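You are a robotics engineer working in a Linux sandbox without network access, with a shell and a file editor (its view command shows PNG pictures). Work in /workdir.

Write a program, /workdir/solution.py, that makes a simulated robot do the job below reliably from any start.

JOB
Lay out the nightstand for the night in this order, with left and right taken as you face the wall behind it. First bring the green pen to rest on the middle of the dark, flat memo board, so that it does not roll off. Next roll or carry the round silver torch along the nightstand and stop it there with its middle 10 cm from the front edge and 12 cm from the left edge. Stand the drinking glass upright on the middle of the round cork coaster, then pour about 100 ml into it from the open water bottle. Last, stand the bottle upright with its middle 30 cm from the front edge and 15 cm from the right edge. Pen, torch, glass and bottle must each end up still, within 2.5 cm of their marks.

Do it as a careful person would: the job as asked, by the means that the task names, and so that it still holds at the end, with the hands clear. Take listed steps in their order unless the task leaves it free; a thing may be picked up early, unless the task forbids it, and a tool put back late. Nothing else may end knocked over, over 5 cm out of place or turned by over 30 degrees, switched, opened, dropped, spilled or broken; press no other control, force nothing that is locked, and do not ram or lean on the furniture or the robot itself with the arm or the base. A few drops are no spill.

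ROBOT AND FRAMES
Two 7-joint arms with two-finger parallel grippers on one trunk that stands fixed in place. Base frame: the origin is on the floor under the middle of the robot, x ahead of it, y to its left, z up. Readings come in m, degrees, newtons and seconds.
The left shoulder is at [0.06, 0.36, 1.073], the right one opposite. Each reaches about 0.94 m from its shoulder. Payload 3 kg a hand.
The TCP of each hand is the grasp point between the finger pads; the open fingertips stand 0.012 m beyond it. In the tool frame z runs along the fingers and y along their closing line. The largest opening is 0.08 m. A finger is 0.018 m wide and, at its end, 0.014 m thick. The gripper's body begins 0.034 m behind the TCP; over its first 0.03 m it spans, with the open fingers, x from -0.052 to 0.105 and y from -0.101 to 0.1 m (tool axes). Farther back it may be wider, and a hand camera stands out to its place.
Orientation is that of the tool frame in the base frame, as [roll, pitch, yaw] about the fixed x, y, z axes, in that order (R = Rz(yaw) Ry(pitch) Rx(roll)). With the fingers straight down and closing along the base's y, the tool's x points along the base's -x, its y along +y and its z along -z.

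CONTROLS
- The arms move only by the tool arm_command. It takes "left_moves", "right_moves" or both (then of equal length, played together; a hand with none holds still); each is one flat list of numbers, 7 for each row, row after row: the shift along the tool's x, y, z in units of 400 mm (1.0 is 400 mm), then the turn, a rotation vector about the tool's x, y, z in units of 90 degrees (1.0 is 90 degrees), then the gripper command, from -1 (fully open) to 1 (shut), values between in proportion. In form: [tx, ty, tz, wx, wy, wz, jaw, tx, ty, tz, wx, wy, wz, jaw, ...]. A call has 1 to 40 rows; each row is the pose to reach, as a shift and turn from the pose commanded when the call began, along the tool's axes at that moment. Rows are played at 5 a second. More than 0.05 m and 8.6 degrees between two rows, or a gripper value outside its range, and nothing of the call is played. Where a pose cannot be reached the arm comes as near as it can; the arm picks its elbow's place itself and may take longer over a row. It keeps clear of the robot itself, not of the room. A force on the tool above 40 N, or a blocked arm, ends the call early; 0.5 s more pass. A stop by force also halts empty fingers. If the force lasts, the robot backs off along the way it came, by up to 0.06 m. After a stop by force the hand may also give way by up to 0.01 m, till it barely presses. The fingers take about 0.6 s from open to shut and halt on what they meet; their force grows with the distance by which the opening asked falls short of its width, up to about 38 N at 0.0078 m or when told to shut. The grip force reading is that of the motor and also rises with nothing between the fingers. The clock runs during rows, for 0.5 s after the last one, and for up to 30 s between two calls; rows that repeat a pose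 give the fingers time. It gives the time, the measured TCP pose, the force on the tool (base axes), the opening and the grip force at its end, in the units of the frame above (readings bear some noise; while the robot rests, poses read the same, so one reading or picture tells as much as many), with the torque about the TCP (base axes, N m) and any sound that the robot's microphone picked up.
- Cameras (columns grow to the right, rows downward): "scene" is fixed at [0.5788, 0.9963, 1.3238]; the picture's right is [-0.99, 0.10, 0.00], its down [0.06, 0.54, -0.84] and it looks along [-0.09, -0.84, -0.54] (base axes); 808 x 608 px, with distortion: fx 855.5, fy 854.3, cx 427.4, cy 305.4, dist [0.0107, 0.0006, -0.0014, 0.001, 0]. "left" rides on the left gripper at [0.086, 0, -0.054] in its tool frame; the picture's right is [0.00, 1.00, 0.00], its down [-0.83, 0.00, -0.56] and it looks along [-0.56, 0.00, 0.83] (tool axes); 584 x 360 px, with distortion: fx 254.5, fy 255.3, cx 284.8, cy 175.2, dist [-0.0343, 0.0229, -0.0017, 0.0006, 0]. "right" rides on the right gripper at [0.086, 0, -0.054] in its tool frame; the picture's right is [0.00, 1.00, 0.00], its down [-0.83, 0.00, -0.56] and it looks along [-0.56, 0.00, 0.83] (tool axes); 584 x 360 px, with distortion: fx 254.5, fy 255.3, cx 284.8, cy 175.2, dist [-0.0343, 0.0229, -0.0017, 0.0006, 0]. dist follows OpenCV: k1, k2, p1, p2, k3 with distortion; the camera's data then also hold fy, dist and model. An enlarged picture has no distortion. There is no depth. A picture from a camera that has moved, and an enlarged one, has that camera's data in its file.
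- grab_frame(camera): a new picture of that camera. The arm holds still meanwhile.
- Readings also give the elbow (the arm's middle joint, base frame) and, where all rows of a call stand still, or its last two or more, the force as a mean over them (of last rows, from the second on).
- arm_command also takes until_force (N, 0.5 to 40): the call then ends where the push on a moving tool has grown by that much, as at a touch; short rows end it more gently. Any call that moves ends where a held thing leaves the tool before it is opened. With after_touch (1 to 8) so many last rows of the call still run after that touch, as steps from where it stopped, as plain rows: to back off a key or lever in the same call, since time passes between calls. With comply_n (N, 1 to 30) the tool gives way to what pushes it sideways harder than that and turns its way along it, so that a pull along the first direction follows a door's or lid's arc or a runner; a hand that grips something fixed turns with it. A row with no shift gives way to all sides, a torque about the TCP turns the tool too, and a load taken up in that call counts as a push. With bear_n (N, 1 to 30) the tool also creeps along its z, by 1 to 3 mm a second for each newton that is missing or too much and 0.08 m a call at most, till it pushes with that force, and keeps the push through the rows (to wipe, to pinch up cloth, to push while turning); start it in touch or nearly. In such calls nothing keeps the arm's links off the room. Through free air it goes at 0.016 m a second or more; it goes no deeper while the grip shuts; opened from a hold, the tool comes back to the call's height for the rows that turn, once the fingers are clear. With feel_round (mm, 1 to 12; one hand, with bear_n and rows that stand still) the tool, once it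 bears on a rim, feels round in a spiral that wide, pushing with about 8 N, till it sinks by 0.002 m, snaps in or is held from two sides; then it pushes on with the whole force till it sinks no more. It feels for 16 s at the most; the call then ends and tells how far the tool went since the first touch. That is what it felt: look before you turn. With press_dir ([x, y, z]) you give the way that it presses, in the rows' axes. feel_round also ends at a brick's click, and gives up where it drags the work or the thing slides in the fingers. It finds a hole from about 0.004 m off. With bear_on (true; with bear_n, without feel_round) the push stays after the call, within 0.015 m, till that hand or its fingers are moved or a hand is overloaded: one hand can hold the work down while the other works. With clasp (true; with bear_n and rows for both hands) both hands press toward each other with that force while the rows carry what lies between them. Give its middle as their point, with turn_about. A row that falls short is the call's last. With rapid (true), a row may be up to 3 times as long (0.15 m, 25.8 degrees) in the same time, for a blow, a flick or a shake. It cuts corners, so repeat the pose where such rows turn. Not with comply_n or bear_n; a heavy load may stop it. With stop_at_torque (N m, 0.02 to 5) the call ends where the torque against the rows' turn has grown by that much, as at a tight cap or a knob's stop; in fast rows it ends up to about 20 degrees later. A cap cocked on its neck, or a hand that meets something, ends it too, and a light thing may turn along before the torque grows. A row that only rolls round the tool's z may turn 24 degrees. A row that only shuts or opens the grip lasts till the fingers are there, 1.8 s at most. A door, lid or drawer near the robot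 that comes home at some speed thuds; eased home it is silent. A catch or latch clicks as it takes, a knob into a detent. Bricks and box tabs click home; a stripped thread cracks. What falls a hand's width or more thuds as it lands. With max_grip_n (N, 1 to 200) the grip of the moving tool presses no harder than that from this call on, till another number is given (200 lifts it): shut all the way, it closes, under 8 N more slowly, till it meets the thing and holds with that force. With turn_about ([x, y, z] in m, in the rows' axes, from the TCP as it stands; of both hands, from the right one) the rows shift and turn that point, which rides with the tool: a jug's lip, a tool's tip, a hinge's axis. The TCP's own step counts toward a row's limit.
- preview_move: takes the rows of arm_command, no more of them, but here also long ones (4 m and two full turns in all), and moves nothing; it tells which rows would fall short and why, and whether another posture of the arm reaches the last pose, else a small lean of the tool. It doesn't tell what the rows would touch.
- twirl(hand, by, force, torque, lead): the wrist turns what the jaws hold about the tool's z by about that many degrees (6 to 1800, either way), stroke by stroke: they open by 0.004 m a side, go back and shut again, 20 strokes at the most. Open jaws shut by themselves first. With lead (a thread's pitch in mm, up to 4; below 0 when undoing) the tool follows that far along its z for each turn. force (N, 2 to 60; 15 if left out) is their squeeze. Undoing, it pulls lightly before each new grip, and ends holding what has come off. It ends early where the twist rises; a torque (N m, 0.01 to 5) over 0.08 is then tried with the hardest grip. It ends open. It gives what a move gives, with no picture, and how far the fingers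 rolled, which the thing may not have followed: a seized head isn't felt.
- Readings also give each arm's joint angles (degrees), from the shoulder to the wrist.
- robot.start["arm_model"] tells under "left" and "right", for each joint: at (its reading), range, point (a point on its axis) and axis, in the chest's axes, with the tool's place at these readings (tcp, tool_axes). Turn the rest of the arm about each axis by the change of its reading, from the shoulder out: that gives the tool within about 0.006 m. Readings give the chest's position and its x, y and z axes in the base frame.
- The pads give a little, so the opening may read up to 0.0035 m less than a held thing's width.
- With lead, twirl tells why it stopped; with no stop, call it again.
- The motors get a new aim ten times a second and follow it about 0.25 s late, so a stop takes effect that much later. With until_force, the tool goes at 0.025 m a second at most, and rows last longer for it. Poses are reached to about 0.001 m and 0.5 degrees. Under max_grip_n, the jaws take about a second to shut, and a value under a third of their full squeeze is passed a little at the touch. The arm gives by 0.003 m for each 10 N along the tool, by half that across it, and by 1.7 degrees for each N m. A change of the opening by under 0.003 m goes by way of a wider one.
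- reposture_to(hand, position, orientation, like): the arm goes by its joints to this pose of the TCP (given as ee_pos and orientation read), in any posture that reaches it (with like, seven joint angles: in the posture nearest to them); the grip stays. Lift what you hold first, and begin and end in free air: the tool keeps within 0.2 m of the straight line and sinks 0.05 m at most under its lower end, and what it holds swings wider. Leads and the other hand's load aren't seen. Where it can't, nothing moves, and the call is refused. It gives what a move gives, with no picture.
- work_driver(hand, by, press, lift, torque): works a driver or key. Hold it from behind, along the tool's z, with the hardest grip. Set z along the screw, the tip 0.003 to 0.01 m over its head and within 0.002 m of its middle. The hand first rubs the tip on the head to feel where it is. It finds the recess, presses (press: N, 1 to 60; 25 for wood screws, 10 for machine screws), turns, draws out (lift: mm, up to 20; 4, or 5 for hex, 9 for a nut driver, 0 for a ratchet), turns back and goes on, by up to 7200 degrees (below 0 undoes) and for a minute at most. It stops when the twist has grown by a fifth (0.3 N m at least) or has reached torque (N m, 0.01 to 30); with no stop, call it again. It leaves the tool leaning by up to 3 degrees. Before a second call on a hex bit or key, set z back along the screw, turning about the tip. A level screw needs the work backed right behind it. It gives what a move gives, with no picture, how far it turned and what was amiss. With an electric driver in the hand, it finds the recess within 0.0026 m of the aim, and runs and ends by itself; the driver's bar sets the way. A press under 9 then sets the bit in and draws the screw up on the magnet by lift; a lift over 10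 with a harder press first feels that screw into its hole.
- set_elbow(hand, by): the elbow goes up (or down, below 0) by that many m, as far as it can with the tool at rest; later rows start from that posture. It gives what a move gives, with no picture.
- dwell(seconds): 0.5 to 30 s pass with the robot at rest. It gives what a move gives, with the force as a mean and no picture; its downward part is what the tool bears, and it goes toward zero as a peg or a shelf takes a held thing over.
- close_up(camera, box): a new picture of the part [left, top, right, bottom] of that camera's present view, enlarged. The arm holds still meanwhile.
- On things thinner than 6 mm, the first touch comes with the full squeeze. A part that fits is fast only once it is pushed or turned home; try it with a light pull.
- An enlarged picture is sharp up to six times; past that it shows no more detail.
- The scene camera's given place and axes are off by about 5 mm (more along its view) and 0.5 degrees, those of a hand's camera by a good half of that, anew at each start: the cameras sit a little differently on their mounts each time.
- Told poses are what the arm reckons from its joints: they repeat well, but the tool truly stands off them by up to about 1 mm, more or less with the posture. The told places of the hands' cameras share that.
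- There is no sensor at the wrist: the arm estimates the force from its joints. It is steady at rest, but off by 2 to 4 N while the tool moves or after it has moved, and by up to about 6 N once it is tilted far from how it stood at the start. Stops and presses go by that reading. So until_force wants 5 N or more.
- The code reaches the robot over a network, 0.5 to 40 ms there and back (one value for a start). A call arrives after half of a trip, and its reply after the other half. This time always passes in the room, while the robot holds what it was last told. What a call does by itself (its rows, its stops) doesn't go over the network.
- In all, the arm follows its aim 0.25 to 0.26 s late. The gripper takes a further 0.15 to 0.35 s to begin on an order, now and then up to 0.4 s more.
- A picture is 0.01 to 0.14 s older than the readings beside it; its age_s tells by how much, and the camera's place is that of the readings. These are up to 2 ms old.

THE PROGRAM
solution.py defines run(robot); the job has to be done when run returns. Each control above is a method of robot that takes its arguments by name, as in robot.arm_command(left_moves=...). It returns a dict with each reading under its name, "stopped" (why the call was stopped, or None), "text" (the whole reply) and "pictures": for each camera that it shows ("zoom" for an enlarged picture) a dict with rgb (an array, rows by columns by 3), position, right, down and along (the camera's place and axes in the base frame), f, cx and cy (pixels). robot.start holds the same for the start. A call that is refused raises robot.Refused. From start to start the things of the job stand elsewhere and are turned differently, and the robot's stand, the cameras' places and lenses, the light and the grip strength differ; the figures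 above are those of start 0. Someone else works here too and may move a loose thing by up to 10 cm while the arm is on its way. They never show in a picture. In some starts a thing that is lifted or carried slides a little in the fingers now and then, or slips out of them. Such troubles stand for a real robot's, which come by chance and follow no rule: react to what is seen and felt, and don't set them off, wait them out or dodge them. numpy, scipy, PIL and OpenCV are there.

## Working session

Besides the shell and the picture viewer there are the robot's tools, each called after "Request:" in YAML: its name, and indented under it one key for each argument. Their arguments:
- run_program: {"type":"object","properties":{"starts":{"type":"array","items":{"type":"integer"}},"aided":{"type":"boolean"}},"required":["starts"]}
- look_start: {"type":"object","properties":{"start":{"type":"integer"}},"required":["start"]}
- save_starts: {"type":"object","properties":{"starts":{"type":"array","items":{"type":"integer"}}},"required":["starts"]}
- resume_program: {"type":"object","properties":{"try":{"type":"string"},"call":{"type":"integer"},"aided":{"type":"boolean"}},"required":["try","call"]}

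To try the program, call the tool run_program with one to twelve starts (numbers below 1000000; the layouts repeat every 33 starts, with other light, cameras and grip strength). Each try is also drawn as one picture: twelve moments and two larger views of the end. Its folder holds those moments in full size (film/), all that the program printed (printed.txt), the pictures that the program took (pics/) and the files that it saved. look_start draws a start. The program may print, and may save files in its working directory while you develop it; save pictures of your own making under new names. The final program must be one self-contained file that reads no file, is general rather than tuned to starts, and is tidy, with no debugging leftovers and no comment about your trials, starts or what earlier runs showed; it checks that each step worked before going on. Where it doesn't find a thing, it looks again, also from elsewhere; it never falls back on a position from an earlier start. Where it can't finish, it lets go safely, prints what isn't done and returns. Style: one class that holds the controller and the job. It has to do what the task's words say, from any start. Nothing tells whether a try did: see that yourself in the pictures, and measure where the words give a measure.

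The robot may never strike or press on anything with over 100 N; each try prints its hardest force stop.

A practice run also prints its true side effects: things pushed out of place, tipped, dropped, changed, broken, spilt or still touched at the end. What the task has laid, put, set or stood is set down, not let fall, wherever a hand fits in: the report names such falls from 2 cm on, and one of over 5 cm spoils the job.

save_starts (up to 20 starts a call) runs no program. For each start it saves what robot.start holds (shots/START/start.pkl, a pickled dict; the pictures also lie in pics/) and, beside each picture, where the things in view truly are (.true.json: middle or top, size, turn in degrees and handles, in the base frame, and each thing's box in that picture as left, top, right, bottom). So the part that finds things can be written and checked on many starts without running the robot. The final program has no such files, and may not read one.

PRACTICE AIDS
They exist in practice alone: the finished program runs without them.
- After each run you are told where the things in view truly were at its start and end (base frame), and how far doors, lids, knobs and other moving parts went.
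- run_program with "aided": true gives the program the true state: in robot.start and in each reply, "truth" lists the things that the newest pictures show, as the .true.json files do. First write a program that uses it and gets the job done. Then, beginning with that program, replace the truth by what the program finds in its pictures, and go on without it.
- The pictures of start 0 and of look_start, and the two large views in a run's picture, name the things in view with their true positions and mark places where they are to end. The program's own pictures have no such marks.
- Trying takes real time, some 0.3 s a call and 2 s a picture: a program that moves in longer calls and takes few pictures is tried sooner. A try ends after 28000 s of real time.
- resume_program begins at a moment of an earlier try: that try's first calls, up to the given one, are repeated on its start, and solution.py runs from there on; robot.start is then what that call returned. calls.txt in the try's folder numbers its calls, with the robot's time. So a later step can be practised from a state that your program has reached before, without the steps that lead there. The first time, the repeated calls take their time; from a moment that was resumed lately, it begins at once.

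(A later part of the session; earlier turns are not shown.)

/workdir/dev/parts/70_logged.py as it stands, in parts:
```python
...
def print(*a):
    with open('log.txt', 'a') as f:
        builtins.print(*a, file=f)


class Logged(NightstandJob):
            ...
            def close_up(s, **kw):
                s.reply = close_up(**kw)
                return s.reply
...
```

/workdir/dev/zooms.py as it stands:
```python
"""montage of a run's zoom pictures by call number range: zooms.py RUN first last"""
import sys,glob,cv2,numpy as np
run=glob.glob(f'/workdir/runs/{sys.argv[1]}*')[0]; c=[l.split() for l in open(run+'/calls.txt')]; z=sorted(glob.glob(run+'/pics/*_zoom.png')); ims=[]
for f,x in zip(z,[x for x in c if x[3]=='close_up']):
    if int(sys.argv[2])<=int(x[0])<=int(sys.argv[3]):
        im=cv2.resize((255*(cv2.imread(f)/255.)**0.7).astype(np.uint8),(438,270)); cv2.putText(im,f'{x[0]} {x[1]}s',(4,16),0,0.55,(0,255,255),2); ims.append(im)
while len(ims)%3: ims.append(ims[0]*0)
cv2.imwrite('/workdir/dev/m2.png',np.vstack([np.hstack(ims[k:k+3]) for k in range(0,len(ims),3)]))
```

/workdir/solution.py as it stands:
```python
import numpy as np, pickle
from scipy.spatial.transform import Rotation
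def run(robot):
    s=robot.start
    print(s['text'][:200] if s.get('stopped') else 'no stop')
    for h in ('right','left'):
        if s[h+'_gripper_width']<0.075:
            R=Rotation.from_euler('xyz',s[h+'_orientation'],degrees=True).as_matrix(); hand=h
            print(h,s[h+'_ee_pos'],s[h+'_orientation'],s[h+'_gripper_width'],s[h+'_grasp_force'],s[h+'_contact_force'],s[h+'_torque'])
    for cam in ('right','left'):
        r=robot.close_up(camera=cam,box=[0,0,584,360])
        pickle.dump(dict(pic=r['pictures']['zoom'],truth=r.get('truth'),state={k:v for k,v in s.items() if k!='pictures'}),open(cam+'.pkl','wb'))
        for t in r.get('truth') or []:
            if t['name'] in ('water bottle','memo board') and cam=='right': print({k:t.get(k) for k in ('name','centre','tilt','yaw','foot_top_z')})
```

Request:
resume_program:
  try: "031_start50031"
  call: 109
  aided: true

```text
start 50031: the program ran to its end; ended at 185 s after 2 calls; force stops 0; side effects: water is still touched; picture: runs/032_start50031/film.png
truly, at the start (base frame, m): pen middle [0.596, 0.143, 0.555], turned -90.0 degrees; memo board middle [0.59, -0.15, 0.554], turned 0.0 degrees; torch middle [0.496, -0.095, 0.572], turned -90.0 degrees; nightstand top top [0.64, 0.027, 0.55], turned -90.0 degrees; tumbler middle [0.81, -0.056, 0.596], turned 11.0 degrees; coaster middle [0.64, 0.01, 0.553], turned -90.0 degrees; water bottle middle [0.759, 0.051, 0.637], turned -102.0 degrees; tote bag middle [0.536, -0.588, 0.724]; do-not-disturb switch middle [0.842, 0.196, 0.823], turned to -3.5 degrees (shut -4.0, open 4.0); make-up-room switch middle [0.842, 0.162, 0.823], turned to -3.5 degrees (shut -4.0, open 4.0); left lamp switch middle [0.842, 0.11, 0.823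], turned to -3.5 degrees (shut -4.0, open 4.0); right lamp switch middle [0.842, 0.076, 0.823], turned to -3.5 degrees (shut -4.0, open 4.0); earbud case middle [0.394, -0.553, 0.582], turned -152.0 degrees; telephone redial key middle [0.656, 0.161, 0.581], slid to -0.0 (shut 0.0, open 0.002); telephone key star middle [0.678, 0.164, 0.583], slid to -0.0 (shut 0.0, open 0.002); telephone handset middle [0.731, 0.211, 0.602], turned -90.0 degrees
truly, at the end (base frame, m): pen middle [0.553, -0.148, 0.562], turned -103.0 degrees; memo board middle [0.554, -0.147, 0.554], turned 17.0 degrees; torch middle [0.542, 0.18, 0.572], turned -85.0 degrees; nightstand top top [0.64, 0.027, 0.55], turned -90.0 degrees; tumbler middle [0.64, 0.009, 0.602], turned 25.0 degrees; coaster middle [0.64, 0.01, 0.553], turned -90.0 degrees; water bottle middle [0.588, -0.047, 0.639], turned -86.0 degrees; telephone speaker key middle [0.656, 0.124, 0.581], slid to -0.0 (shut 0.0, open 0.002); telephone mute key middle [0.69, 0.108, 0.585], slid to -0.0 (shut 0.0, open 0.002); telephone key hash middle [0.678, 0.127, 0.583], slid to -0.0 (shut 0.0, open 0.002); telephone key 9 middle [0.696, 0.127, 0.585], slid to -0.0 (shut 0.0, open 0.002); telephone flash key middle [0.72, 0.108, 0.588], slid to -0.0 (shut 0.0, open 0.002); telephone key 0 middle [0.678, 0.146, 0.583], slid to -0.0 (shut 0.0, open 0.002); telephone key 6 middle [0.713, 0.127, 0.587], slid to -0.0 (shut 0.0, open 0.002); telephone redial key middle [0.656, 0.161, 0.581], slid to -0.0 (shut 0.0, open 0.002); telephone key 8 middle [0.696, 0.146, 0.585], slid to -0.0 (shut 0.0, open 0.002)
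truly, parts that move: do-not-disturb switch turns from -4 (shut) to 4 (open) degrees: -3.5 at the start, -3.5 to -3.5 on the way, -3.5 at the end; make-up-room switch turns from -4 (shut) to 4 (open) degrees: -3.5 at the start, -3.5 to -3.5 on the way, -3.5 at the end; left lamp switch turns from -4 (shut) to 4 (open) degrees: -3.5 at the start, -3.5 to -3.5 on the way, -3.5 at the end; right lamp switch turns from -4 (shut) to 4 (open) degrees: -3.5 at the start, -3.5 to -3.5 on the way, -3.5 at the end; telephone redial key slides from 0 (shut) to 2 (open) mm: -0 at the start, -0 to -0 on the way, -0 at the end; telephone key star slides from 0 (shut) to 2 (open) mm: -0 at the start, -0 to -0 on the way, -0 at the end; master switch turns from -4 (shut) to 4 (open) degrees: 3.5 at the start, 3.5 to 3.5 on the way, 3.5 at the end; telephone speaker key slides from 0 (shut) to 2 (open) mm: -0 at the start, -0 to -0 on the way, -0 at the end
no stop
right [0.5728, -0.0412, 0.6835] [180.0, -58.4, -18.5] 0.0475 29.2 [1.3, -1.9, 0.8] [-0.14, -0.53, -0.14]
{'name': 'memo board', 'centre': [0.554, -0.147, 0.554], 'tilt': 0, 'yaw': 17.0, 'foot_top_z': [0.55, 0.557]}
{'name': 'water bottle', 'centre': [0.588, -0.047, 0.639], 'tilt': 18, 'yaw': -86.0, 'foot_top_z': [0.544, 0.734]}
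```

View /workdir/dev/m2.png

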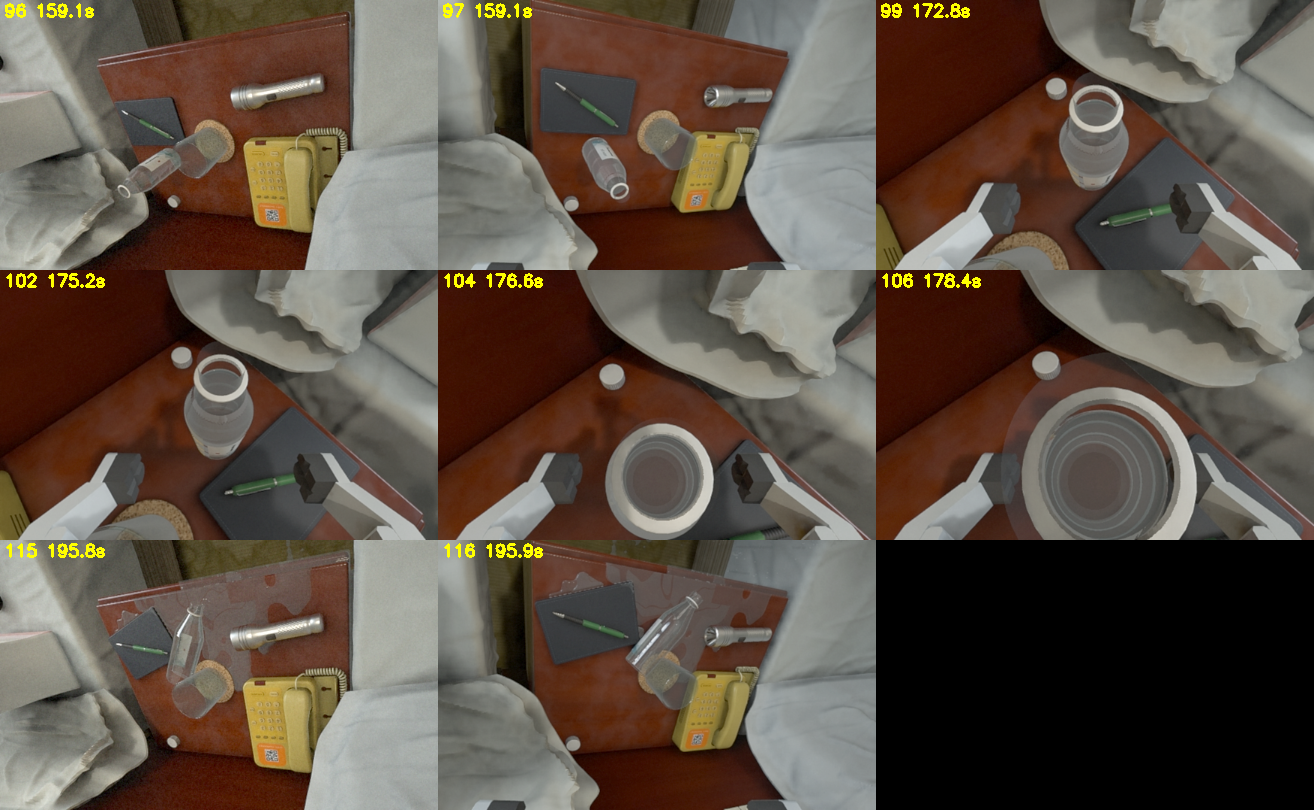

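Request:
resume_program:
  try: "031_start50031"
  call: 108
  aided: true

```text
start 50031: the program ran to its end; ended at 182 s after 2 calls; force stops 0; side effects: water is still touched; picture: runs/033_start50031/film.png
truly, at the start (base frame, m): pen middle [0.596, 0.143, 0.555], turned -90.0 degrees; memo board middle [0.59, -0.15, 0.554], turned 0.0 degrees; torch middle [0.496, -0.095, 0.572], turned -90.0 degrees; nightstand top top [0.64, 0.027, 0.55], turned -90.0 degrees; tumbler middle [0.81, -0.056, 0.596], turned 11.0 degrees; coaster middle [0.64, 0.01, 0.553], turned -90.0 degrees; water bottle middle [0.759, 0.051, 0.637], turned -102.0 degrees; tote bag middle [0.536, -0.588, 0.724]; do-not-disturb switch middle [0.842, 0.196, 0.823], turned to -3.5 degrees (shut -4.0, open 4.0); make-up-room switch middle [0.842, 0.162, 0.823], turned to -3.5 degrees (shut -4.0, open 4.0); left lamp switch middle [0.842, 0.11, 0.823], turned to -3.5 degrees (shut -4.0, open 4.0); right lamp switch middle [0.842, 0.076, 0.823], turned to -3.5 degrees (shut -4.0, open 4.0); earbud case middle [0.394, -0.553, 0.582], turned -152.0 degrees; telephone redial key middle [0.656, 0.161, 0.581], slid to -0.0 (shut 0.0, open 0.002); telephone key star middle [0.678, 0.164, 0.583], slid to -0.0 (shut 0.0, open 0.002); telephone handset middle [0.731, 0.211, 0.602], turned -90.0 degrees
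truly, at the end (base frame, m): pen middle [0.59, -0.151, 0.562], turned -121.0 degrees; memo board middle [0.591, -0.15, 0.554], turned -1.0 degrees; torch middle [0.542, 0.18, 0.572], turned -85.0 degrees; nightstand top top [0.64, 0.027, 0.55], turned -90.0 degrees; tumbler middle [0.64, 0.009, 0.602], turned 25.0 degrees; coaster middle [0.64, 0.01, 0.553], turned -90.0 degrees; water bottle middle [0.684, -0.129, 0.638], turned -106.0 degrees; lid middle [0.81, -0.17, 0.557], turned -90.0 degrees; master switch middle [0.842, 0.007, 0.823], turned to 3.5 degrees (shut -4.0, open 4.0); telephone mute key middle [0.69, 0.108, 0.585], slid to -0.0 (shut 0.0, open 0.002); telephone flash key middle [0.72, 0.108, 0.588], slid to -0.0 (shut 0.0, open 0.002); taxi key middle [0.753, 0.112, 0.592], slid to -0.0 (shut 0.0, open 0.002); telephone speaker key middle [0.656, 0.124, 0.581], slid to -0.0 (shut 0.0, open 0.002); telephone key 9 middle [0.696, 0.127, 0.585], slid to -0.0 (shut 0.0, open 0.002); telephone key hash middle [0.678, 0.127, 0.583], slid to -0.0 (shut 0.0, open 0.002); telephone key 6 middle [0.713, 0.127, 0.587], slid to -0.0 (shut 0.0, open 0.002)
truly, parts that move: do-not-disturb switch turns from -4 (shut) to 4 (open) degrees: -3.5 at the start, -3.5 to -3.5 on the way, -3.5 at the end; make-up-room switch turns from -4 (shut) to 4 (open) degrees: -3.5 at the start, -3.5 to -3.5 on the way, -3.5 at the end; left lamp switch turns from -4 (shut) to 4 (open) degrees: -3.5 at the start, -3.5 to -3.5 on the way, -3.5 at the end; right lamp switch turns from -4 (shut) to 4 (open) degrees: -3.5 at the start, -3.5 to -3.5 on the way, -3.5 at the end; telephone redial key slides from 0 (shut) to 2 (open) mm: -0 at the start, -0 to -0 on the way, -0 at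 the end; telephone key star slides from 0 (shut) to 2 (open) mm: -0 at the start, -0 to -0 on the way, -0 at the end; master switch turns from -4 (shut) to 4 (open) degrees: 3.5 at the start, 3.5 to 3.5 on the way, 3.5 at the end; telephone speaker key slides from 0 (shut) to 2 (open) mm: -0 at the start, -0 to -0 on the way, -0 at the end
no stop
right [0.6804, -0.1246, 0.6828] [179.3, -58.0, -41.2] 0.0488 10.9 [-0.7, -0.4, -1.1] [-0.21, -0.4, -0.1]
{'name': 'memo board', 'centre': [0.591, -0.15, 0.554], 'tilt': 0, 'yaw': -1.0, 'foot_top_z': [0.55, 0.557]}
{'name': 'water bottle', 'centre': [0.684, -0.129, 0.638], 'tilt': 1, 'yaw': -106.0, 'foot_top_z': [0.55, 0.726]}
```

```bash
cd /workdir && for r in $(ls -d runs/*/ ); do [ -f $r/log.txt ] && grep -H "inhand bottle\|inhand glass\| low bottle\| low glass\|left the tool" $r/log.txt | sed 's/runs.//;s/.log.txt: */ /' | cut -c1-110; done > /tmp/ih.txt; wc -l /tmp/ih.txt; grep " low " /tmp/ih.txt | awk '{print $3,$4}' | sort -k1,1 -k2,2n | uniq -c | awk '{printf "%s:%s x%s  ",$2,$3,$1}'; echo; grep "left the tool" /tmp/ih.txt | cut -c1-100
```

```text
485 /tmp/ih.txt
bottle:-15 x1  bottle:-13 x1  bottle:-11 x1  bottle:-5 x1  bottle:-4 x1  bottle:-2 x2  bottle:-1 x5  bottle:0 x6  bottle:1 x2  bottle:2 x2  bottle:3 x1  glass:-5 x1  glass:-2 x4  glass:-1 x7  glass:0 x1  
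008_start57/ stop right stopped in row 9 (right hand): the held thing left the tool [ 0.0106  0.2476
010_start111/ stop right stopped in row 12 (right hand): the held thing left the tool [-0.0329  0.06
010_start112/ stop left stopped in row 4 (left hand): the held thing left the tool [-0.0001  0.     
011_start117/ stop left stopped in row 19 (left hand): the held thing left the tool [-0.0753 -0.0172
012_start155/ stop left stopped in row 10 (left hand): the held thing left the tool [-0.0055 -0.0195
016_start169/ stop left stopped in row 17 (left hand): the held thing left the tool [-0.0309  0.0302
016_start174/ stop left stopped in row 7 (left hand): the held thing left the tool [-0.0004 -0.0001 
016_start183/ stop right stopped in row 20 (right hand): the held thing left the tool [-0.004  -0.00
017_start220/ stop left stopped in row 9 (left hand): the held thing left the tool [ 0.0267  0.0493 
028_start311/ stop left stopped in row 13 (left hand): the held thing left the tool [-0.0057 -0.0409
028_start314/ stop left stopped in row 24 (left hand): the held thing left the tool [0.001  0.0001 0
```

Request:
resume_program:
  try: "031_start50031"
  call: 110
  aided: true

```text
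start 50031: the program ran to its end; ended at 186 s after 2 calls; force stops 0; side effects: water is still touched; picture: runs/034_start50031/film.png
truly, at the start (base frame, m): pen middle [0.596, 0.143, 0.555], turned -90.0 degrees; memo board middle [0.59, -0.15, 0.554], turned 0.0 degrees; torch middle [0.496, -0.095, 0.572], turned -90.0 degrees; nightstand top top [0.64, 0.027, 0.55], turned -90.0 degrees; tumbler middle [0.81, -0.056, 0.596], turned 11.0 degrees; coaster middle [0.64, 0.01, 0.553], turned -90.0 degrees; water bottle middle [0.759, 0.051, 0.637], turned -102.0 degrees; tote bag middle [0.536, -0.588, 0.724]; do-not-disturb switch middle [0.842, 0.196, 0.823], turned to -3.5 degrees (shut -4.0, open 4.0); make-up-room switch middle [0.842, 0.162, 0.823], turned to -3.5 degrees (shut -4.0, open 4.0); left lamp switch middle [0.842, 0.11, 0.823], turned to -3.5 degrees (shut -4.0, open 4.0); right lamp switch middle [0.842, 0.076, 0.823], turned to -3.5 degrees (shut -4.0, open 4.0); earbud case middle [0.394, -0.553, 0.582], turned -152.0 degrees; telephone redial key middle [0.656, 0.161, 0.581], slid to -0.0 (shut 0.0, open 0.002); telephone key star middle [0.678, 0.164, 0.583], slid to -0.0 (shut 0.0, open 0.002); telephone handset middle [0.731, 0.211, 0.602], turned -90.0 degrees
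truly, at the end (base frame, m): pen middle [0.553, -0.148, 0.562], turned -103.0 degrees; memo board middle [0.554, -0.147, 0.554], turned 17.0 degrees; torch middle [0.542, 0.18, 0.572], turned -85.0 degrees; nightstand top top [0.64, 0.027, 0.55], turned -90.0 degrees; tumbler middle [0.64, 0.009, 0.602], turned 25.0 degrees; coaster middle [0.64, 0.01, 0.553], turned -90.0 degrees; water bottle middle [0.588, -0.047, 0.639], turned -86.0 degrees; telephone speaker key middle [0.656, 0.124, 0.581], slid to -0.0 (shut 0.0, open 0.002); telephone mute key middle [0.69, 0.108, 0.585], slid to -0.0 (shut 0.0, open 0.002); telephone key hash middle [0.678, 0.127, 0.583], slid to -0.0 (shut 0.0, open 0.002); telephone key 9 middle [0.696, 0.127, 0.585], slid to -0.0 (shut 0.0, open 0.002); telephone flash key middle [0.72, 0.108, 0.588], slid to -0.0 (shut 0.0, open 0.002); telephone key 0 middle [0.678, 0.146, 0.583], slid to -0.0 (shut 0.0, open 0.002); telephone key 6 middle [0.713, 0.127, 0.587], slid to -0.0 (shut 0.0, open 0.002); telephone redial key middle [0.656, 0.161, 0.581], slid to -0.0 (shut 0.0, open 0.002); telephone key 8 middle [0.696, 0.146, 0.585], slid to -0.0 (shut 0.0, open 0.002)
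truly, parts that move: do-not-disturb switch turns from -4 (shut) to 4 (open) degrees: -3.5 at the start, -3.5 to -3.5 on the way, -3.5 at the end; make-up-room switch turns from -4 (shut) to 4 (open) degrees: -3.5 at the start, -3.5 to -3.5 on the way, -3.5 at the end; left lamp switch turns from -4 (shut) to 4 (open) degrees: -3.5 at the start, -3.5 to -3.5 on the way, -3.5 at the end; right lamp switch turns from -4 (shut) to 4 (open) degrees: -3.5 at the start, -3.5 to -3.5 on the way, -3.5 at the end; telephone redial key slides from 0 (shut) to 2 (open) mm: -0 at the start, -0 to -0 on the way, -0 at the end; telephone key star slides from 0 (shut) to 2 (open) mm: -0 at the start, -0 to -0 on the way, -0 at the end; telephone speaker key slides from 0 (shut) to 2 (open) mm: -0 at the start, -0 to -0 on the way, -0 at the end; telephone mute key slides from 0 (shut) to 2 (open) mm: -0 at the start, -0 to -0 on the way, -0 at the end
no stop
right [0.5729, -0.0415, 0.6835] [-179.9, -58.2, -18.1] 0.0475 29.2 [1.1, -0.5, 6.8] [-0.33, -0.5, -0.15]
{'name': 'memo board', 'centre': [0.554, -0.147, 0.554], 'tilt': 0, 'yaw': 17.0, 'foot_top_z': [0.55, 0.557]}
{'name': 'water bottle', 'centre': [0.588, -0.047, 0.639], 'tilt': 18, 'yaw': -86.0, 'foot_top_z': [0.544, 0.734]}
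```

```bash
cd /workdir && python3 - <<'P'
import glob,re,collections
# grip width at the grasp and after the set-down, per kind
rows=collections.defaultdict(list)
for f in sorted(glob.glob('runs/*/log.txt')):
    g=None
    for l in open(f):
        w=l.split()
        if not w: continue
        if w[0]=='grip': g=(w[1],float(w[2])*1000); low=None
        if w[0]=='low': low=w[2]
        if w[0]=='eased' and g and w[1][0]!='[':
            k=g[0]+('N' if g[0]=='bottle' and g[1]<45 else '')
            rows[k].append((round(g[1],1),round(float(w[1])*1000-g[1],1),low,f.split('/')[1]))
for k,v in rows.items():
    print(k,len(v),'grip',min(x[0] for x in v),max(x[0] for x in v)); print('  ',sorted([(x[1],x[2]) for x in v],key=lambda x:x[0]))
P
```

```text
pen 48 grip 8.0 11.0
   [(-1.8, None), (-0.4, None), (-0.4, None), (-0.4, '0'), (-0.3, None), (0.0, None), (0.0, None), (0.0, None), (0.0, None), (0.0, None), (0.0, None), (0.0, None), (0.0, None), (0.0, None), (0.0, None), (0.0, None), (0.0, None), (0.0, None), (0.0, None), (0.0, None), (0.0, None), (0.0, None), (0.0, None), (0.0, None), (0.0, None), (0.0, None), (0.0, None), (0.0, None), (0.0, None), (0.0, None), (0.0, None), (0.0, None), (0.0, None), (0.0, None), (0.0, None), (0.0, None), (0.0, '0'), (0.0, '0'), (0.0, '-1'), (0.0, '-1'), (0.0, '-3'), (0.0, '-4'), (0.0, '-1'), (0.0, '-1'), (0.0, '0'), (0.0, '-1'), (0.2, '-3'), (0.3, '0')]
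torch 46 grip 28.3 29.5
   [(-0.7, None), (-0.4, None), (-0.4, None), (-0.4, None), (-0.3, None), (-0.3, None), (-0.3, None), (-0.1, '0'), (0.0, None), (0.0, None), (0.0, None), (0.0, None), (0.0, None), (0.0, None), (0.0, None), (0.0, None), (0.0, None), (0.0, None), (0.0, None), (0.0, None), (0.0, None), (0.0, None), (0.0, None), (0.0, None), (0.0, None), (0.0, None), (0.0, None), (0.0, None), (0.0, None), (0.0, None), (0.0, None), (0.0, None), (0.0, None), (0.0, None), (0.0, '-1'), (0.0, '0'), (0.0, '0'), (0.0, '1'), (0.0, '0'), (0.0, '0'), (0.0, '0'), (0.0, '-1'), (0.0, '0'), (0.0, '-1'), (0.0, '1'), (0.0, '-10')]
glass 43 grip 3.3 5.6
   [(-1.0, None), (-0.4, None), (-0.4, None), (-0.3, '-5'), (-0.2, None), (-0.2, None), (-0.2, '-2'), (-0.2, '-1'), (-0.1, '-1'), (-0.1, '-1'), (0.0, None), (0.0, None), (0.0, None), (0.0, None), (0.0, None), (0.0, None), (0.0, None), (0.0, None), (0.0, None), (0.0, None), (0.0, None), (0.0, None), (0.0, None), (0.0, None), (0.0, None), (0.0, None), (0.0, None), (0.0, None), (0.0, None), (0.0, None), (0.0, None), (0.0, None), (0.0, None), (0.0, None), (0.0, None), (0.0, '-1'), (0.0, '-1'), (0.0, '0'), (0.0, '-1'), (0.0, '-2'), (0.0, '-1'), (0.0, '-2'), (0.0, '-2')]
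bottleN 20 grip 29.4 32.9
   [(-8.8, None), (-8.4, None), (-8.3, '-15'), (-8.2, None), (-8.0, None), (-7.7, '-13'), (-7.6, None), (-7.5, '-11'), (-7.4, None), (-6.0, None), (-2.5, '-4'), (-1.8, None), (-0.7, '-2'), (-0.4, None), (0.0, None), (0.0, None), (0.0, None), (0.0, None), (0.0, None), (0.0, '0')]
bottle 52 grip 53.9 55.9
   [(-1.8, '-5'), (-1.7, '-1'), (-1.5, '-1'), (-1.2, None), (-1.2, None), (-1.0, None), (-0.8, None), (-0.7, '2'), (-0.6, None), (-0.6, '-2'), (-0.6, '-1'), (-0.5, None), (-0.5, '0'), (-0.4, None), (-0.4, None), (-0.4, None), (-0.3, None), (-0.3, '0'), (-0.2, None), (-0.2, '1'), (-0.2, '0'), (-0.1, '-1'), (0.0, None), (0.0, None), (0.0, None), (0.0, None), (0.0, None), (0.0, None), (0.0, None), (0.0, None), (0.0, None), (0.0, None), (0.0, None), (0.0, None), (0.0, None), (0.0, None), (0.0, None), (0.0, None), (0.0, None), (0.0, None), (0.0, None), (0.0, None), (0.0, None), (0.0, None), (0.0, None), (0.0, None), (0.0, '-1'), (0.0, '0'), (0.0, '1'), (0.0, '2'), (0.0, '0'), (0.0, '3')]
```

Request:
resume_program:
  try: "031_start50031"
  call: 111
  aided: true

```text
start 50031: the program ran to its end; ended at 188 s after 2 calls; force stops 0; side effects: water is still touched; picture: runs/035_start50031/film.png
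truly, at the start (base frame, m): pen middle [0.596, 0.143, 0.555], turned -90.0 degrees; memo board middle [0.59, -0.15, 0.554], turned 0.0 degrees; torch middle [0.496, -0.095, 0.572], turned -90.0 degrees; nightstand top top [0.64, 0.027, 0.55], turned -90.0 degrees; tumbler middle [0.81, -0.056, 0.596], turned 11.0 degrees; coaster middle [0.64, 0.01, 0.553], turned -90.0 degrees; water bottle middle [0.759, 0.051, 0.637], turned -102.0 degrees; tote bag middle [0.536, -0.588, 0.724]; do-not-disturb switch middle [0.842, 0.196, 0.823], turned to -3.5 degrees (shut -4.0, open 4.0); make-up-room switch middle [0.842, 0.162, 0.823], turned to -3.5 degrees (shut -4.0, open 4.0); left lamp switch middle [0.842, 0.11, 0.823], turned to -3.5 degrees (shut -4.0, open 4.0); right lamp switch middle [0.842, 0.076, 0.823], turned to -3.5 degrees (shut -4.0, open 4.0); earbud case middle [0.394, -0.553, 0.582], turned -152.0 degrees; telephone redial key middle [0.656, 0.161, 0.581], slid to -0.0 (shut 0.0, open 0.002); telephone key star middle [0.678, 0.164, 0.583], slid to -0.0 (shut 0.0, open 0.002); telephone handset middle [0.731, 0.211, 0.602], turned -90.0 degrees
truly, at the end (base frame, m): pen middle [0.553, -0.148, 0.562], turned -103.0 degrees; memo board middle [0.554, -0.147, 0.554], turned 17.0 degrees; torch middle [0.542, 0.18, 0.572], turned -85.0 degrees; nightstand top top [0.64, 0.027, 0.55], turned -90.0 degrees; tumbler middle [0.64, 0.009, 0.602], turned 25.0 degrees; coaster middle [0.64, 0.01, 0.553], turned -90.0 degrees; water bottle middle [0.589, -0.045, 0.639], turned -86.0 degrees; telephone speaker key middle [0.656, 0.124, 0.581], slid to -0.0 (shut 0.0, open 0.002); telephone mute key middle [0.69, 0.108, 0.585], slid to -0.0 (shut 0.0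, open 0.002); telephone key hash middle [0.678, 0.127, 0.583], slid to -0.0 (shut 0.0, open 0.002); telephone key 9 middle [0.696, 0.127, 0.585], slid to -0.0 (shut 0.0, open 0.002); telephone flash key middle [0.72, 0.108, 0.588], slid to -0.0 (shut 0.0, open 0.002); telephone key 0 middle [0.678, 0.146, 0.583], slid to -0.0 (shut 0.0, open 0.002); telephone key 6 middle [0.713, 0.127, 0.587], slid to -0.0 (shut 0.0, open 0.002); telephone redial key middle [0.656, 0.161, 0.581], slid to -0.0 (shut 0.0, open 0.002); telephone key 8 middle [0.696, 0.146, 0.585], slid to -0.0 (shut 0.0, open 0.002)
truly, parts that move: do-not-disturb switch turns from -4 (shut) to 4 (open) degrees: -3.5 at the start, -3.5 to -3.5 on the way, -3.5 at the end; make-up-room switch turns from -4 (shut) to 4 (open) degrees: -3.5 at the start, -3.5 to -3.5 on the way, -3.5 at the end; left lamp switch turns from -4 (shut) to 4 (open) degrees: -3.5 at the start, -3.5 to -3.5 on the way, -3.5 at the end; right lamp switch turns from -4 (shut) to 4 (open) degrees: -3.5 at the start, -3.5 to -3.5 on the way, -3.5 at the end; telephone redial key slides from 0 (shut) to 2 (open) mm: -0 at the start, -0 to -0 on the way, -0 at the end; telephone key star slides from 0 (shut) to 2 (open) mm: -0 at the start, -0 to -0 on the way, -0 at the end; telephone speaker key slides from 0 (shut) to 2 (open) mm: -0 at the start, -0 to -0 on the way, -0 at the end; telephone mute key slides from 0 (shut) to 2 (open) mm: -0 at the start, -0 to -0 on the way, -0 at the end
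no stop
{'name': 'memo board', 'centre': [0.554, -0.147, 0.554], 'tilt': 0, 'yaw': 17.0, 'foot_top_z': [0.55, 0.557]}
{'name': 'water bottle', 'centre': [0.589, -0.045, 0.639], 'tilt': 18, 'yaw': -86.0, 'foot_top_z': [0.544, 0.734]}
```

```bash
cd /workdir && python3 - <<'P'
c=[l.split() for l in open('runs/031_start50028/calls.txt')]
t=0;out=''
for x in c:
    out+='%s%s:%.1f '%(x[0],{'arm_command':'a','close_up':'C','dwell':'d','reposture_to':'r'}[x[3]],float(x[1])-t); t=float(x[1])
print(out)
P
python3 dev/zooms.py 031_start50028 7 90
```

```text
1a:1.8 2a:1.3 3C:0.0 4C:0.1 5a:1.5 6a:0.7 7C:0.0 8C:0.0 9C:0.7 10C:0.0 11a:11.2 12C:0.0 13a:1.6 14a:1.7 15C:0.1 16a:1.6 17C:0.0 18a:1.8 19C:0.0 20a:1.1 21a:1.8 22a:0.7 23a:5.3 24a:0.7 25C:0.1 26a:1.7 27a:1.1 28a:0.7 29a:1.5 30a:2.3 31a:3.6 32C:0.0 33C:0.1 34a:11.1 35a:0.7 36C:0.0 37a:1.5 38a:1.5 39C:0.0 40a:1.6 41C:0.0 42a:1.8 43C:0.0 44a:1.6 45a:1.8 46a:4.9 47a:3.2 48a:0.7 49a:1.5 50a:2.3 51a:4.0 52C:0.0 53C:0.1 54a:11.0 55C:0.0 56a:1.3 57a:1.7 58C:0.0 59a:1.6 60C:0.0 61a:1.8 62C:0.0 63a:1.6 64a:1.8 65a:3.0 66C:0.0 67a:3.5 68a:0.7 69a:1.5 70a:2.3 71a:2.8 72a:0.7 73r:1.2 74C:0.0 75C:0.1 76a:13.4 77C:0.0 78a:1.1 79a:1.2 80C:0.0 81a:1.6 82C:0.0 83a:1.8 84C:0.0 85a:1.8 86a:2.5 87a:3.5 88a:2.5 89C:0.1 90C:0.2 91a:3.2 92d:1.0 93C:0.0 94a:2.2 95d:4.5 96a:1.0 97d:3.5 98C:0.0 99a:1.1 100d:4.6 101a:0.9 102d:3.5 103C:0.0 104a:1.2 105d:4.5 106a:0.9 107d:3.5 108C:0.0 109a:3.0 110d:4.5 111a:0.9 112d:3.5 113C:0.1 114a:2.1 115d:4.5 116a:0.9 117d:3.6 118C:0.0 119a:4.5 120d:1.1 121C:0.0 122a:2.5 123C:0.1 124a:3.0 125a:4.4 126a:0.7 127a:1.6 128a:2.1 129a:5.8 130C:0.0 131C:0.0 
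```

View /workdir/runs/031_start50028/film.png

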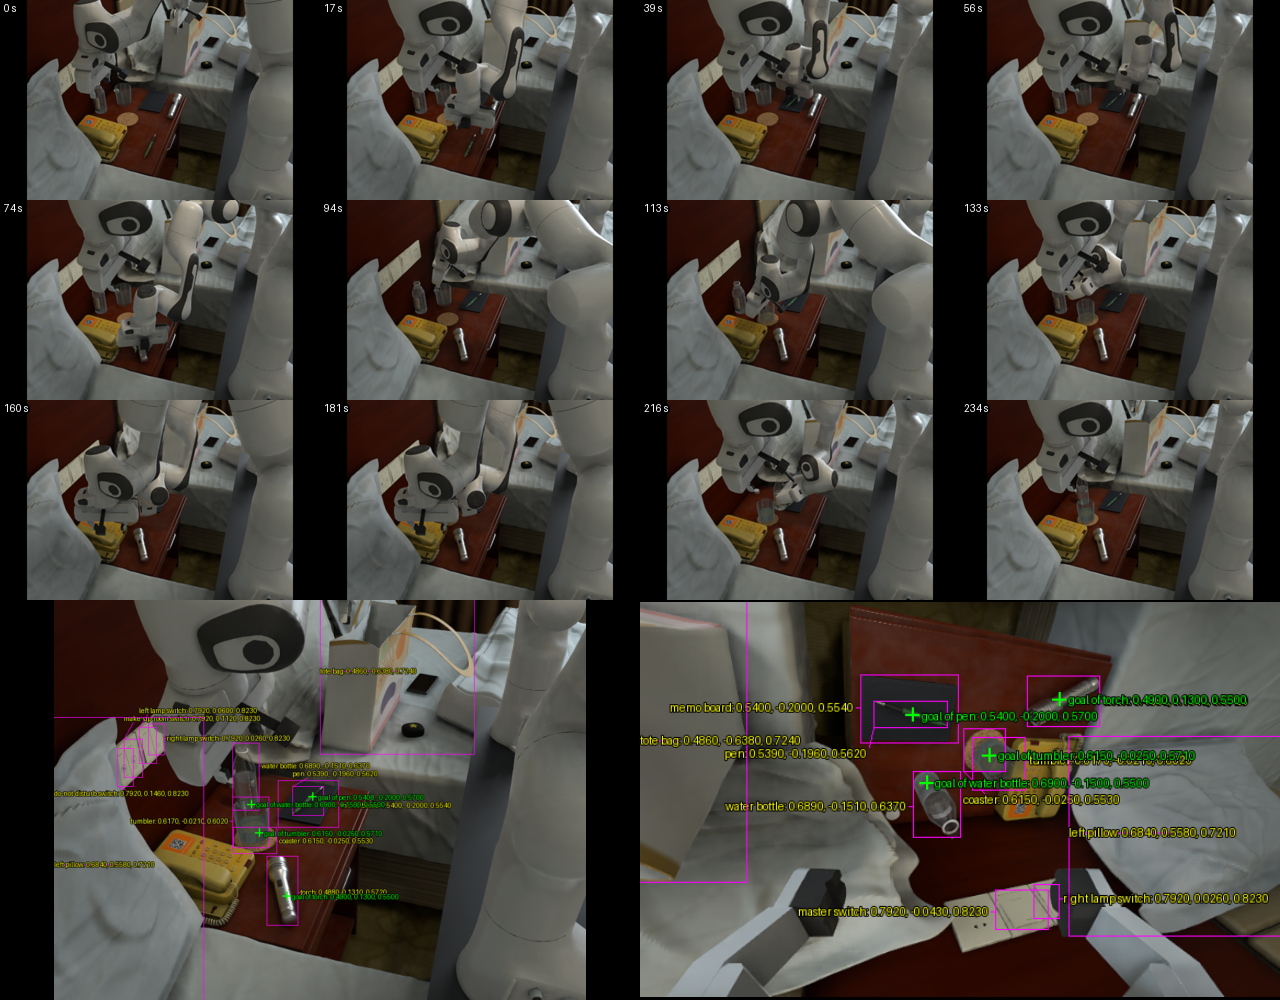

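```bash
cd /workdir && cat > dev/probe.py <<'P'
import numpy as np
from scipy.spatial.transform import Rotation
def run(robot):
    s=robot.start
    print(s.get('stopped'))
    for h in ('right','left'):
        if s[h+'_gripper_width']<0.075:
            print(h,s[h+'_ee_pos'],s[h+'_orientation'],s[h+'_gripper_width'],s[h+'_grasp_force'],s[h+'_contact_force'])
            r=robot.close_up(camera=h,box=[0,0,584,360])
            for t in r.get('truth') or []:
                if t['name'] in ('water bottle','pen','torch','tumbler'): print({k:t.get(k) for k in ('name','centre','tilt','yaw','foot_top_z')})
P
cp dev/probe.py solution.py
```

```text
(no output)
```

Request:
resume_program:
  try: "031_start50028"
  call: 27
  aided: true

```text
start 50028: the program ran to its end; ended at 37 s after 1 calls; force stops 1, the hardest at 40 N; side effects: memo pen is still touched; picture: runs/036_start50028/film.png
truly, at the start (base frame, m): pen middle [0.456, 0.107, 0.555], turned -90.0 degrees; memo board middle [0.54, -0.2, 0.554], turned 0.0 degrees; torch middle [0.427, -0.165, 0.572], turned -90.0 degrees; nightstand top top [0.59, -0.023, 0.55], turned -90.0 degrees; tumbler middle [0.686, -0.151, 0.596], turned -7.0 degrees; coaster middle [0.615, -0.025, 0.553], turned -6.0 degrees; water bottle middle [0.764, -0.051, 0.637], turned 161.0 degrees; do-not-disturb switch middle [0.792, 0.146, 0.823], turned to -3.5 degrees (shut -4.0, open 4.0); make-up-room switch middle [0.792, 0.112, 0.823], turned to -3.5 degrees (shut -4.0, open 4.0); left lamp switch middle [0.792, 0.06, 0.823], turned to -3.5 degrees (shut -4.0, open 4.0); right lamp switch middle [0.792, 0.026, 0.823], turned to -3.5 degrees (shut -4.0, open 4.0); telephone handset middle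 [0.681, 0.161, 0.602], turned -90.0 degrees; telephone key star middle [0.628, 0.114, 0.583], slid to -0.0 (shut 0.0, open 0.002); telephone key 7 middle [0.646, 0.114, 0.585], slid to -0.0 (shut 0.0, open 0.002); telephone redial key middle [0.606, 0.111, 0.581], slid to -0.0 (shut 0.0, open 0.002); telephone key 4 middle [0.663, 0.114, 0.587], slid to -0.0 (shut 0.0, open 0.002)
truly, at the end (base frame, m): pen middle [0.54, -0.196, 0.562], turned -105.0 degrees; memo board middle [0.54, -0.2, 0.554], turned 0.0 degrees; torch middle [0.427, -0.165, 0.572], turned -90.0 degrees; nightstand top top [0.59, -0.023, 0.55], turned -90.0 degrees; tumbler middle [0.686, -0.151, 0.596], turned -7.0 degrees; coaster middle [0.615, -0.025, 0.553], turned -6.0 degrees; water bottle middle [0.764, -0.051, 0.637], turned 161.0 degrees; lid middle [0.76, -0.22, 0.557], turned -90.0 degrees; nightstand drawer middle [0.554, -0.024, 0.434], slid to 0.0 (shut 0.0, open 0.27); telephone mute key middle [0.64, 0.058, 0.585], slid to -0.0 (shut 0.0, open 0.002); telephone speaker key middle [0.606, 0.074, 0.581], slid to -0.0 (shut 0.0, open 0.002); telephone flash key middle [0.67, 0.058, 0.588], slid to -0.0 (shut 0.0, open 0.002); telephone key hash middle [0.628, 0.077, 0.583], slid to -0.0 (shut 0.0, open 0.002); telephone key 9 middle [0.646, 0.077, 0.585], slid to -0.0 (shut 0.0, open 0.002); telephone key 6 middle [0.663, 0.077, 0.587], slid to -0.0 (shut 0.0, open 0.002); telephone key 0 middle [0.628, 0.096, 0.583], slid to -0.0 (shut 0.0, open 0.002)
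truly, parts that move: do-not-disturb switch turns from -4 (shut) to 4 (open) degrees: -3.5 at the start, -3.5 to -3.5 on the way, -3.5 at the end; make-up-room switch turns from -4 (shut) to 4 (open) degrees: -3.5 at the start, -3.5 to -3.5 on the way, -3.5 at the end; left lamp switch turns from -4 (shut) to 4 (open) degrees: -3.5 at the start, -3.5 to -3.5 on the way, -3.5 at the end; right lamp switch turns from -4 (shut) to 4 (open) degrees: -3.5 at the start, -3.5 to -3.5 on the way, -3.5 at the end; telephone key star slides from 0 (shut) to 2 (open) mm: -0 at the start, -0 to -0 on the way, -0 at the end; telephone key 7 slides from 0 (shut) to 2 (open) mm: -0 at the start, -0 to -0 on the way, -0 at the end; telephone redial key slides from 0 (shut) to 2 (open) mm: -0 at the start, -0 to -0 on the way, -0 at the end; telephone key 4 slides from 0 (shut) to 2 (open) mm: -0 at the start, -0 to -0 on the way, -0 at the end
stopped in row 3 (right hand): the force on the tool changed by as much as was asked; the commanded pose now lies on the row's line, as far along as the tool got
right [0.5406, -0.1991, 0.5742] [180.0, 0.0, -104.7] 0.009 20.9 [-0.6, 0.0, 1.3]
{'name': 'pen', 'centre': [0.54, -0.196, 0.562], 'tilt': 3, 'yaw': -105.0, 'foot_top_z': [0.557, 0.568]}
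{'name': 'torch', 'centre': [0.427, -0.165, 0.572], 'tilt': 0, 'yaw': -90.0, 'foot_top_z': [0.55, 0.594]}
{'name': 'tumbler', 'centre': [0.686, -0.151, 0.596], 'tilt': 0, 'yaw': -7.0, 'foot_top_z': [0.55, 0.642]}
{'name': 'water bottle', 'centre': [0.764, -0.051, 0.637], 'tilt': 0, 'yaw': 161.0, 'foot_top_z': [0.55, 0.725]}
```

Request:
resume_program:
  try: "031_start50028"
  call: 26
  aided: true

```text
start 50028: the program ran to its end; ended at 36 s after 1 calls; force stops 1, the hardest at 40 N; side effects: memo pen is still touched; picture: runs/037_start50028/film.png
truly, at the start (base frame, m): pen middle [0.456, 0.107, 0.555], turned -90.0 degrees; memo board middle [0.54, -0.2, 0.554], turned 0.0 degrees; torch middle [0.427, -0.165, 0.572], turned -90.0 degrees; nightstand top top [0.59, -0.023, 0.55], turned -90.0 degrees; tumbler middle [0.686, -0.151, 0.596], turned -7.0 degrees; coaster middle [0.615, -0.025, 0.553], turned -6.0 degrees; water bottle middle [0.764, -0.051, 0.637], turned 161.0 degrees; do-not-disturb switch middle [0.792, 0.146, 0.823], turned to -3.5 degrees (shut -4.0, open 4.0); make-up-room switch middle [0.792, 0.112, 0.823], turned to -3.5 degrees (shut -4.0, open 4.0); left lamp switch middle [0.792, 0.06, 0.823], turned to -3.5 degrees (shut -4.0, open 4.0); right lamp switch middle [0.792, 0.026, 0.823], turned to -3.5 degrees (shut -4.0, open 4.0); telephone handset middle [0.681, 0.161, 0.602], turned -90.0 degrees; telephone key star middle [0.628, 0.114, 0.583], slid to -0.0 (shut 0.0, open 0.002); telephone key 7 middle [0.646, 0.114, 0.585], slid to -0.0 (shut 0.0, open 0.002); telephone redial key middle [0.606, 0.111, 0.581], slid to -0.0 (shut 0.0, open 0.002); telephone key 4 middle [0.663, 0.114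, 0.587], slid to -0.0 (shut 0.0, open 0.002)
truly, at the end (base frame, m): pen middle [0.539, -0.197, 0.562], turned -105.0 degrees; memo board middle [0.54, -0.2, 0.554], turned 0.0 degrees; torch middle [0.427, -0.165, 0.572], turned -90.0 degrees; nightstand top top [0.59, -0.023, 0.55], turned -90.0 degrees; tumbler middle [0.686, -0.151, 0.596], turned -7.0 degrees; coaster middle [0.615, -0.025, 0.553], turned -6.0 degrees; water bottle middle [0.764, -0.051, 0.637], turned 161.0 degrees; lid middle [0.76, -0.22, 0.557], turned -90.0 degrees; nightstand drawer middle [0.554, -0.024, 0.434], slid to 0.0 (shut 0.0, open 0.27); telephone mute key middle [0.64, 0.058, 0.585], slid to -0.0 (shut 0.0, open 0.002); telephone speaker key middle [0.606, 0.074, 0.581], slid to -0.0 (shut 0.0, open 0.002); telephone flash key middle [0.67, 0.058, 0.588], slid to -0.0 (shut 0.0, open 0.002); telephone key hash middle [0.628, 0.077, 0.583], slid to -0.0 (shut 0.0, open 0.002); telephone key 9 middle [0.646, 0.077, 0.585], slid to -0.0 (shut 0.0, open 0.002); telephone key 6 middle [0.663, 0.077, 0.587], slid to -0.0 (shut 0.0, open 0.002); telephone key 0 middle [0.628, 0.096, 0.583], slid to -0.0 (shut 0.0, open 0.002)
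truly, parts that move: do-not-disturb switch turns from -4 (shut) to 4 (open) degrees: -3.5 at the start, -3.5 to -3.5 on the way, -3.5 at the end; make-up-room switch turns from -4 (shut) to 4 (open) degrees: -3.5 at the start, -3.5 to -3.5 on the way, -3.5 at the end; left lamp switch turns from -4 (shut) to 4 (open) degrees: -3.5 at the start, -3.5 to -3.5 on the way, -3.5 at the end; right lamp switch turns from -4 (shut) to 4 (open) degrees: -3.5 at the start, -3.5 to -3.5 on the way, -3.5 at the end; telephone key star slides from 0 (shut) to 2 (open) mm: -0 at the start, -0 to -0 on the way, -0 at the end; telephone key 7 slides from 0 (shut) to 2 (open) mm: -0 at the start, -0 to -0 on the way, -0 at the end; telephone redial key slides from 0 (shut) to 2 (open) mm: -0 at the start, -0 to -0 on the way, -0 at the end; telephone key 4 slides from 0 (shut) to 2 (open) mm: -0 at the start, -0 to -0 on the way, -0 at the end
stopped in row 5 (right hand): the force on the tool changed by as much as was asked; the commanded pose now lies on the row's line, as far along as the tool got
right [0.5404, -0.1995, 0.5742] [-179.6, -0.1, -105.0] 0.009 20.9 [1.0, 0.1, 1.5]
{'name': 'pen', 'centre': [0.539, -0.197, 0.562], 'tilt': 3, 'yaw': -105.0, 'foot_top_z': [0.557, 0.568]}
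{'name': 'torch', 'centre': [0.427, -0.165, 0.572], 'tilt': 0, 'yaw': -90.0, 'foot_top_z': [0.55, 0.594]}
{'name': 'tumbler', 'centre': [0.686, -0.151, 0.596], 'tilt': 0, 'yaw': -7.0, 'foot_top_z': [0.55, 0.642]}
{'name': 'water bottle', 'centre': [0.764, -0.051, 0.637], 'tilt': 0, 'yaw': 161.0, 'foot_top_z': [0.55, 0.725]}
```

Request:
resume_program:
  try: "031_start50028"
  call: 24
  aided: true

```text
start 50028: the program ran to its end; ended at 34 s after 1 calls; force stops 1, the hardest at 40 N; side effects: memo pen is still touched; picture: runs/038_start50028/film.png
truly, at the start (base frame, m): pen middle [0.456, 0.107, 0.555], turned -90.0 degrees; memo board middle [0.54, -0.2, 0.554], turned 0.0 degrees; torch middle [0.427, -0.165, 0.572], turned -90.0 degrees; nightstand top top [0.59, -0.023, 0.55], turned -90.0 degrees; tumbler middle [0.686, -0.151, 0.596], turned -7.0 degrees; coaster middle [0.615, -0.025, 0.553], turned -6.0 degrees; water bottle middle [0.764, -0.051, 0.637], turned 161.0 degrees; do-not-disturb switch middle [0.792, 0.146, 0.823], turned to -3.5 degrees (shut -4.0, open 4.0); make-up-room switch middle [0.792, 0.112, 0.823], turned to -3.5 degrees (shut -4.0, open 4.0); left lamp switch middle [0.792, 0.06, 0.823], turned to -3.5 degrees (shut -4.0, open 4.0); right lamp switch middle [0.792, 0.026, 0.823], turned to -3.5 degrees (shut -4.0, open 4.0); telephone handset middle [0.681, 0.161, 0.602], turned -90.0 degrees; telephone key star middle [0.628, 0.114, 0.583], slid to -0.0 (shut 0.0, open 0.002); telephone key 7 middle [0.646, 0.114, 0.585], slid to -0.0 (shut 0.0, open 0.002); telephone redial key middle [0.606, 0.111, 0.581], slid to -0.0 (shut 0.0, open 0.002); telephone key 4 middle [0.663, 0.114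, 0.587], slid to -0.0 (shut 0.0, open 0.002)
truly, at the end (base frame, m): pen middle [0.54, -0.197, 0.569], turned -105.0 degrees; memo board middle [0.54, -0.2, 0.554], turned 0.0 degrees; torch middle [0.427, -0.165, 0.572], turned -90.0 degrees; nightstand top top [0.59, -0.023, 0.55], turned -90.0 degrees; tumbler middle [0.686, -0.151, 0.596], turned -7.0 degrees; coaster middle [0.615, -0.025, 0.553], turned -6.0 degrees; water bottle middle [0.764, -0.051, 0.637], turned 161.0 degrees; lid middle [0.76, -0.22, 0.557], turned -90.0 degrees; nightstand drawer middle [0.554, -0.024, 0.434], slid to 0.0 (shut 0.0, open 0.27); telephone mute key middle [0.64, 0.058, 0.585], slid to -0.0 (shut 0.0, open 0.002); telephone speaker key middle [0.606, 0.074, 0.581], slid to -0.0 (shut 0.0, open 0.002); telephone flash key middle [0.67, 0.058, 0.588], slid to -0.0 (shut 0.0, open 0.002); telephone key hash middle [0.628, 0.077, 0.583], slid to -0.0 (shut 0.0, open 0.002); telephone key 9 middle [0.646, 0.077, 0.585], slid to -0.0 (shut 0.0, open 0.002); telephone key 6 middle [0.663, 0.077, 0.587], slid to -0.0 (shut 0.0, open 0.002); telephone key 0 middle [0.628, 0.096, 0.583], slid to -0.0 (shut 0.0, open 0.002)
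truly, parts that move: do-not-disturb switch turns from -4 (shut) to 4 (open) degrees: -3.5 at the start, -3.5 to -3.5 on the way, -3.5 at the end; make-up-room switch turns from -4 (shut) to 4 (open) degrees: -3.5 at the start, -3.5 to -3.5 on the way, -3.5 at the end; left lamp switch turns from -4 (shut) to 4 (open) degrees: -3.5 at the start, -3.5 to -3.5 on the way, -3.5 at the end; right lamp switch turns from -4 (shut) to 4 (open) degrees: -3.5 at the start, -3.5 to -3.5 on the way, -3.5 at the end; telephone key star slides from 0 (shut) to 2 (open) mm: -0 at the start, -0 to -0 on the way, -0 at the end; telephone key 7 slides from 0 (shut) to 2 (open) mm: -0 at the start, -0 to -0 on the way, -0 at the end; telephone redial key slides from 0 (shut) to 2 (open) mm: -0 at the start, -0 to -0 on the way, -0 at the end; telephone key 4 slides from 0 (shut) to 2 (open) mm: -0 at the start, -0 to -0 on the way, -0 at the end
None
right [0.541, -0.1999, 0.5812] [179.7, 0.1, -105.0] 0.009 20.9 [1.6, 0.2, -0.2]
{'name': 'pen', 'centre': [0.54, -0.197, 0.569], 'tilt': 3, 'yaw': -105.0, 'foot_top_z': [0.564, 0.575]}
{'name': 'torch', 'centre': [0.427, -0.165, 0.572], 'tilt': 0, 'yaw': -90.0, 'foot_top_z': [0.55, 0.594]}
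{'name': 'tumbler', 'centre': [0.686, -0.151, 0.596], 'tilt': 0, 'yaw': -7.0, 'foot_top_z': [0.55, 0.642]}
{'name': 'water bottle', 'centre': [0.764, -0.051, 0.637], 'tilt': 0, 'yaw': 161.0, 'foot_top_z': [0.55, 0.725]}
```

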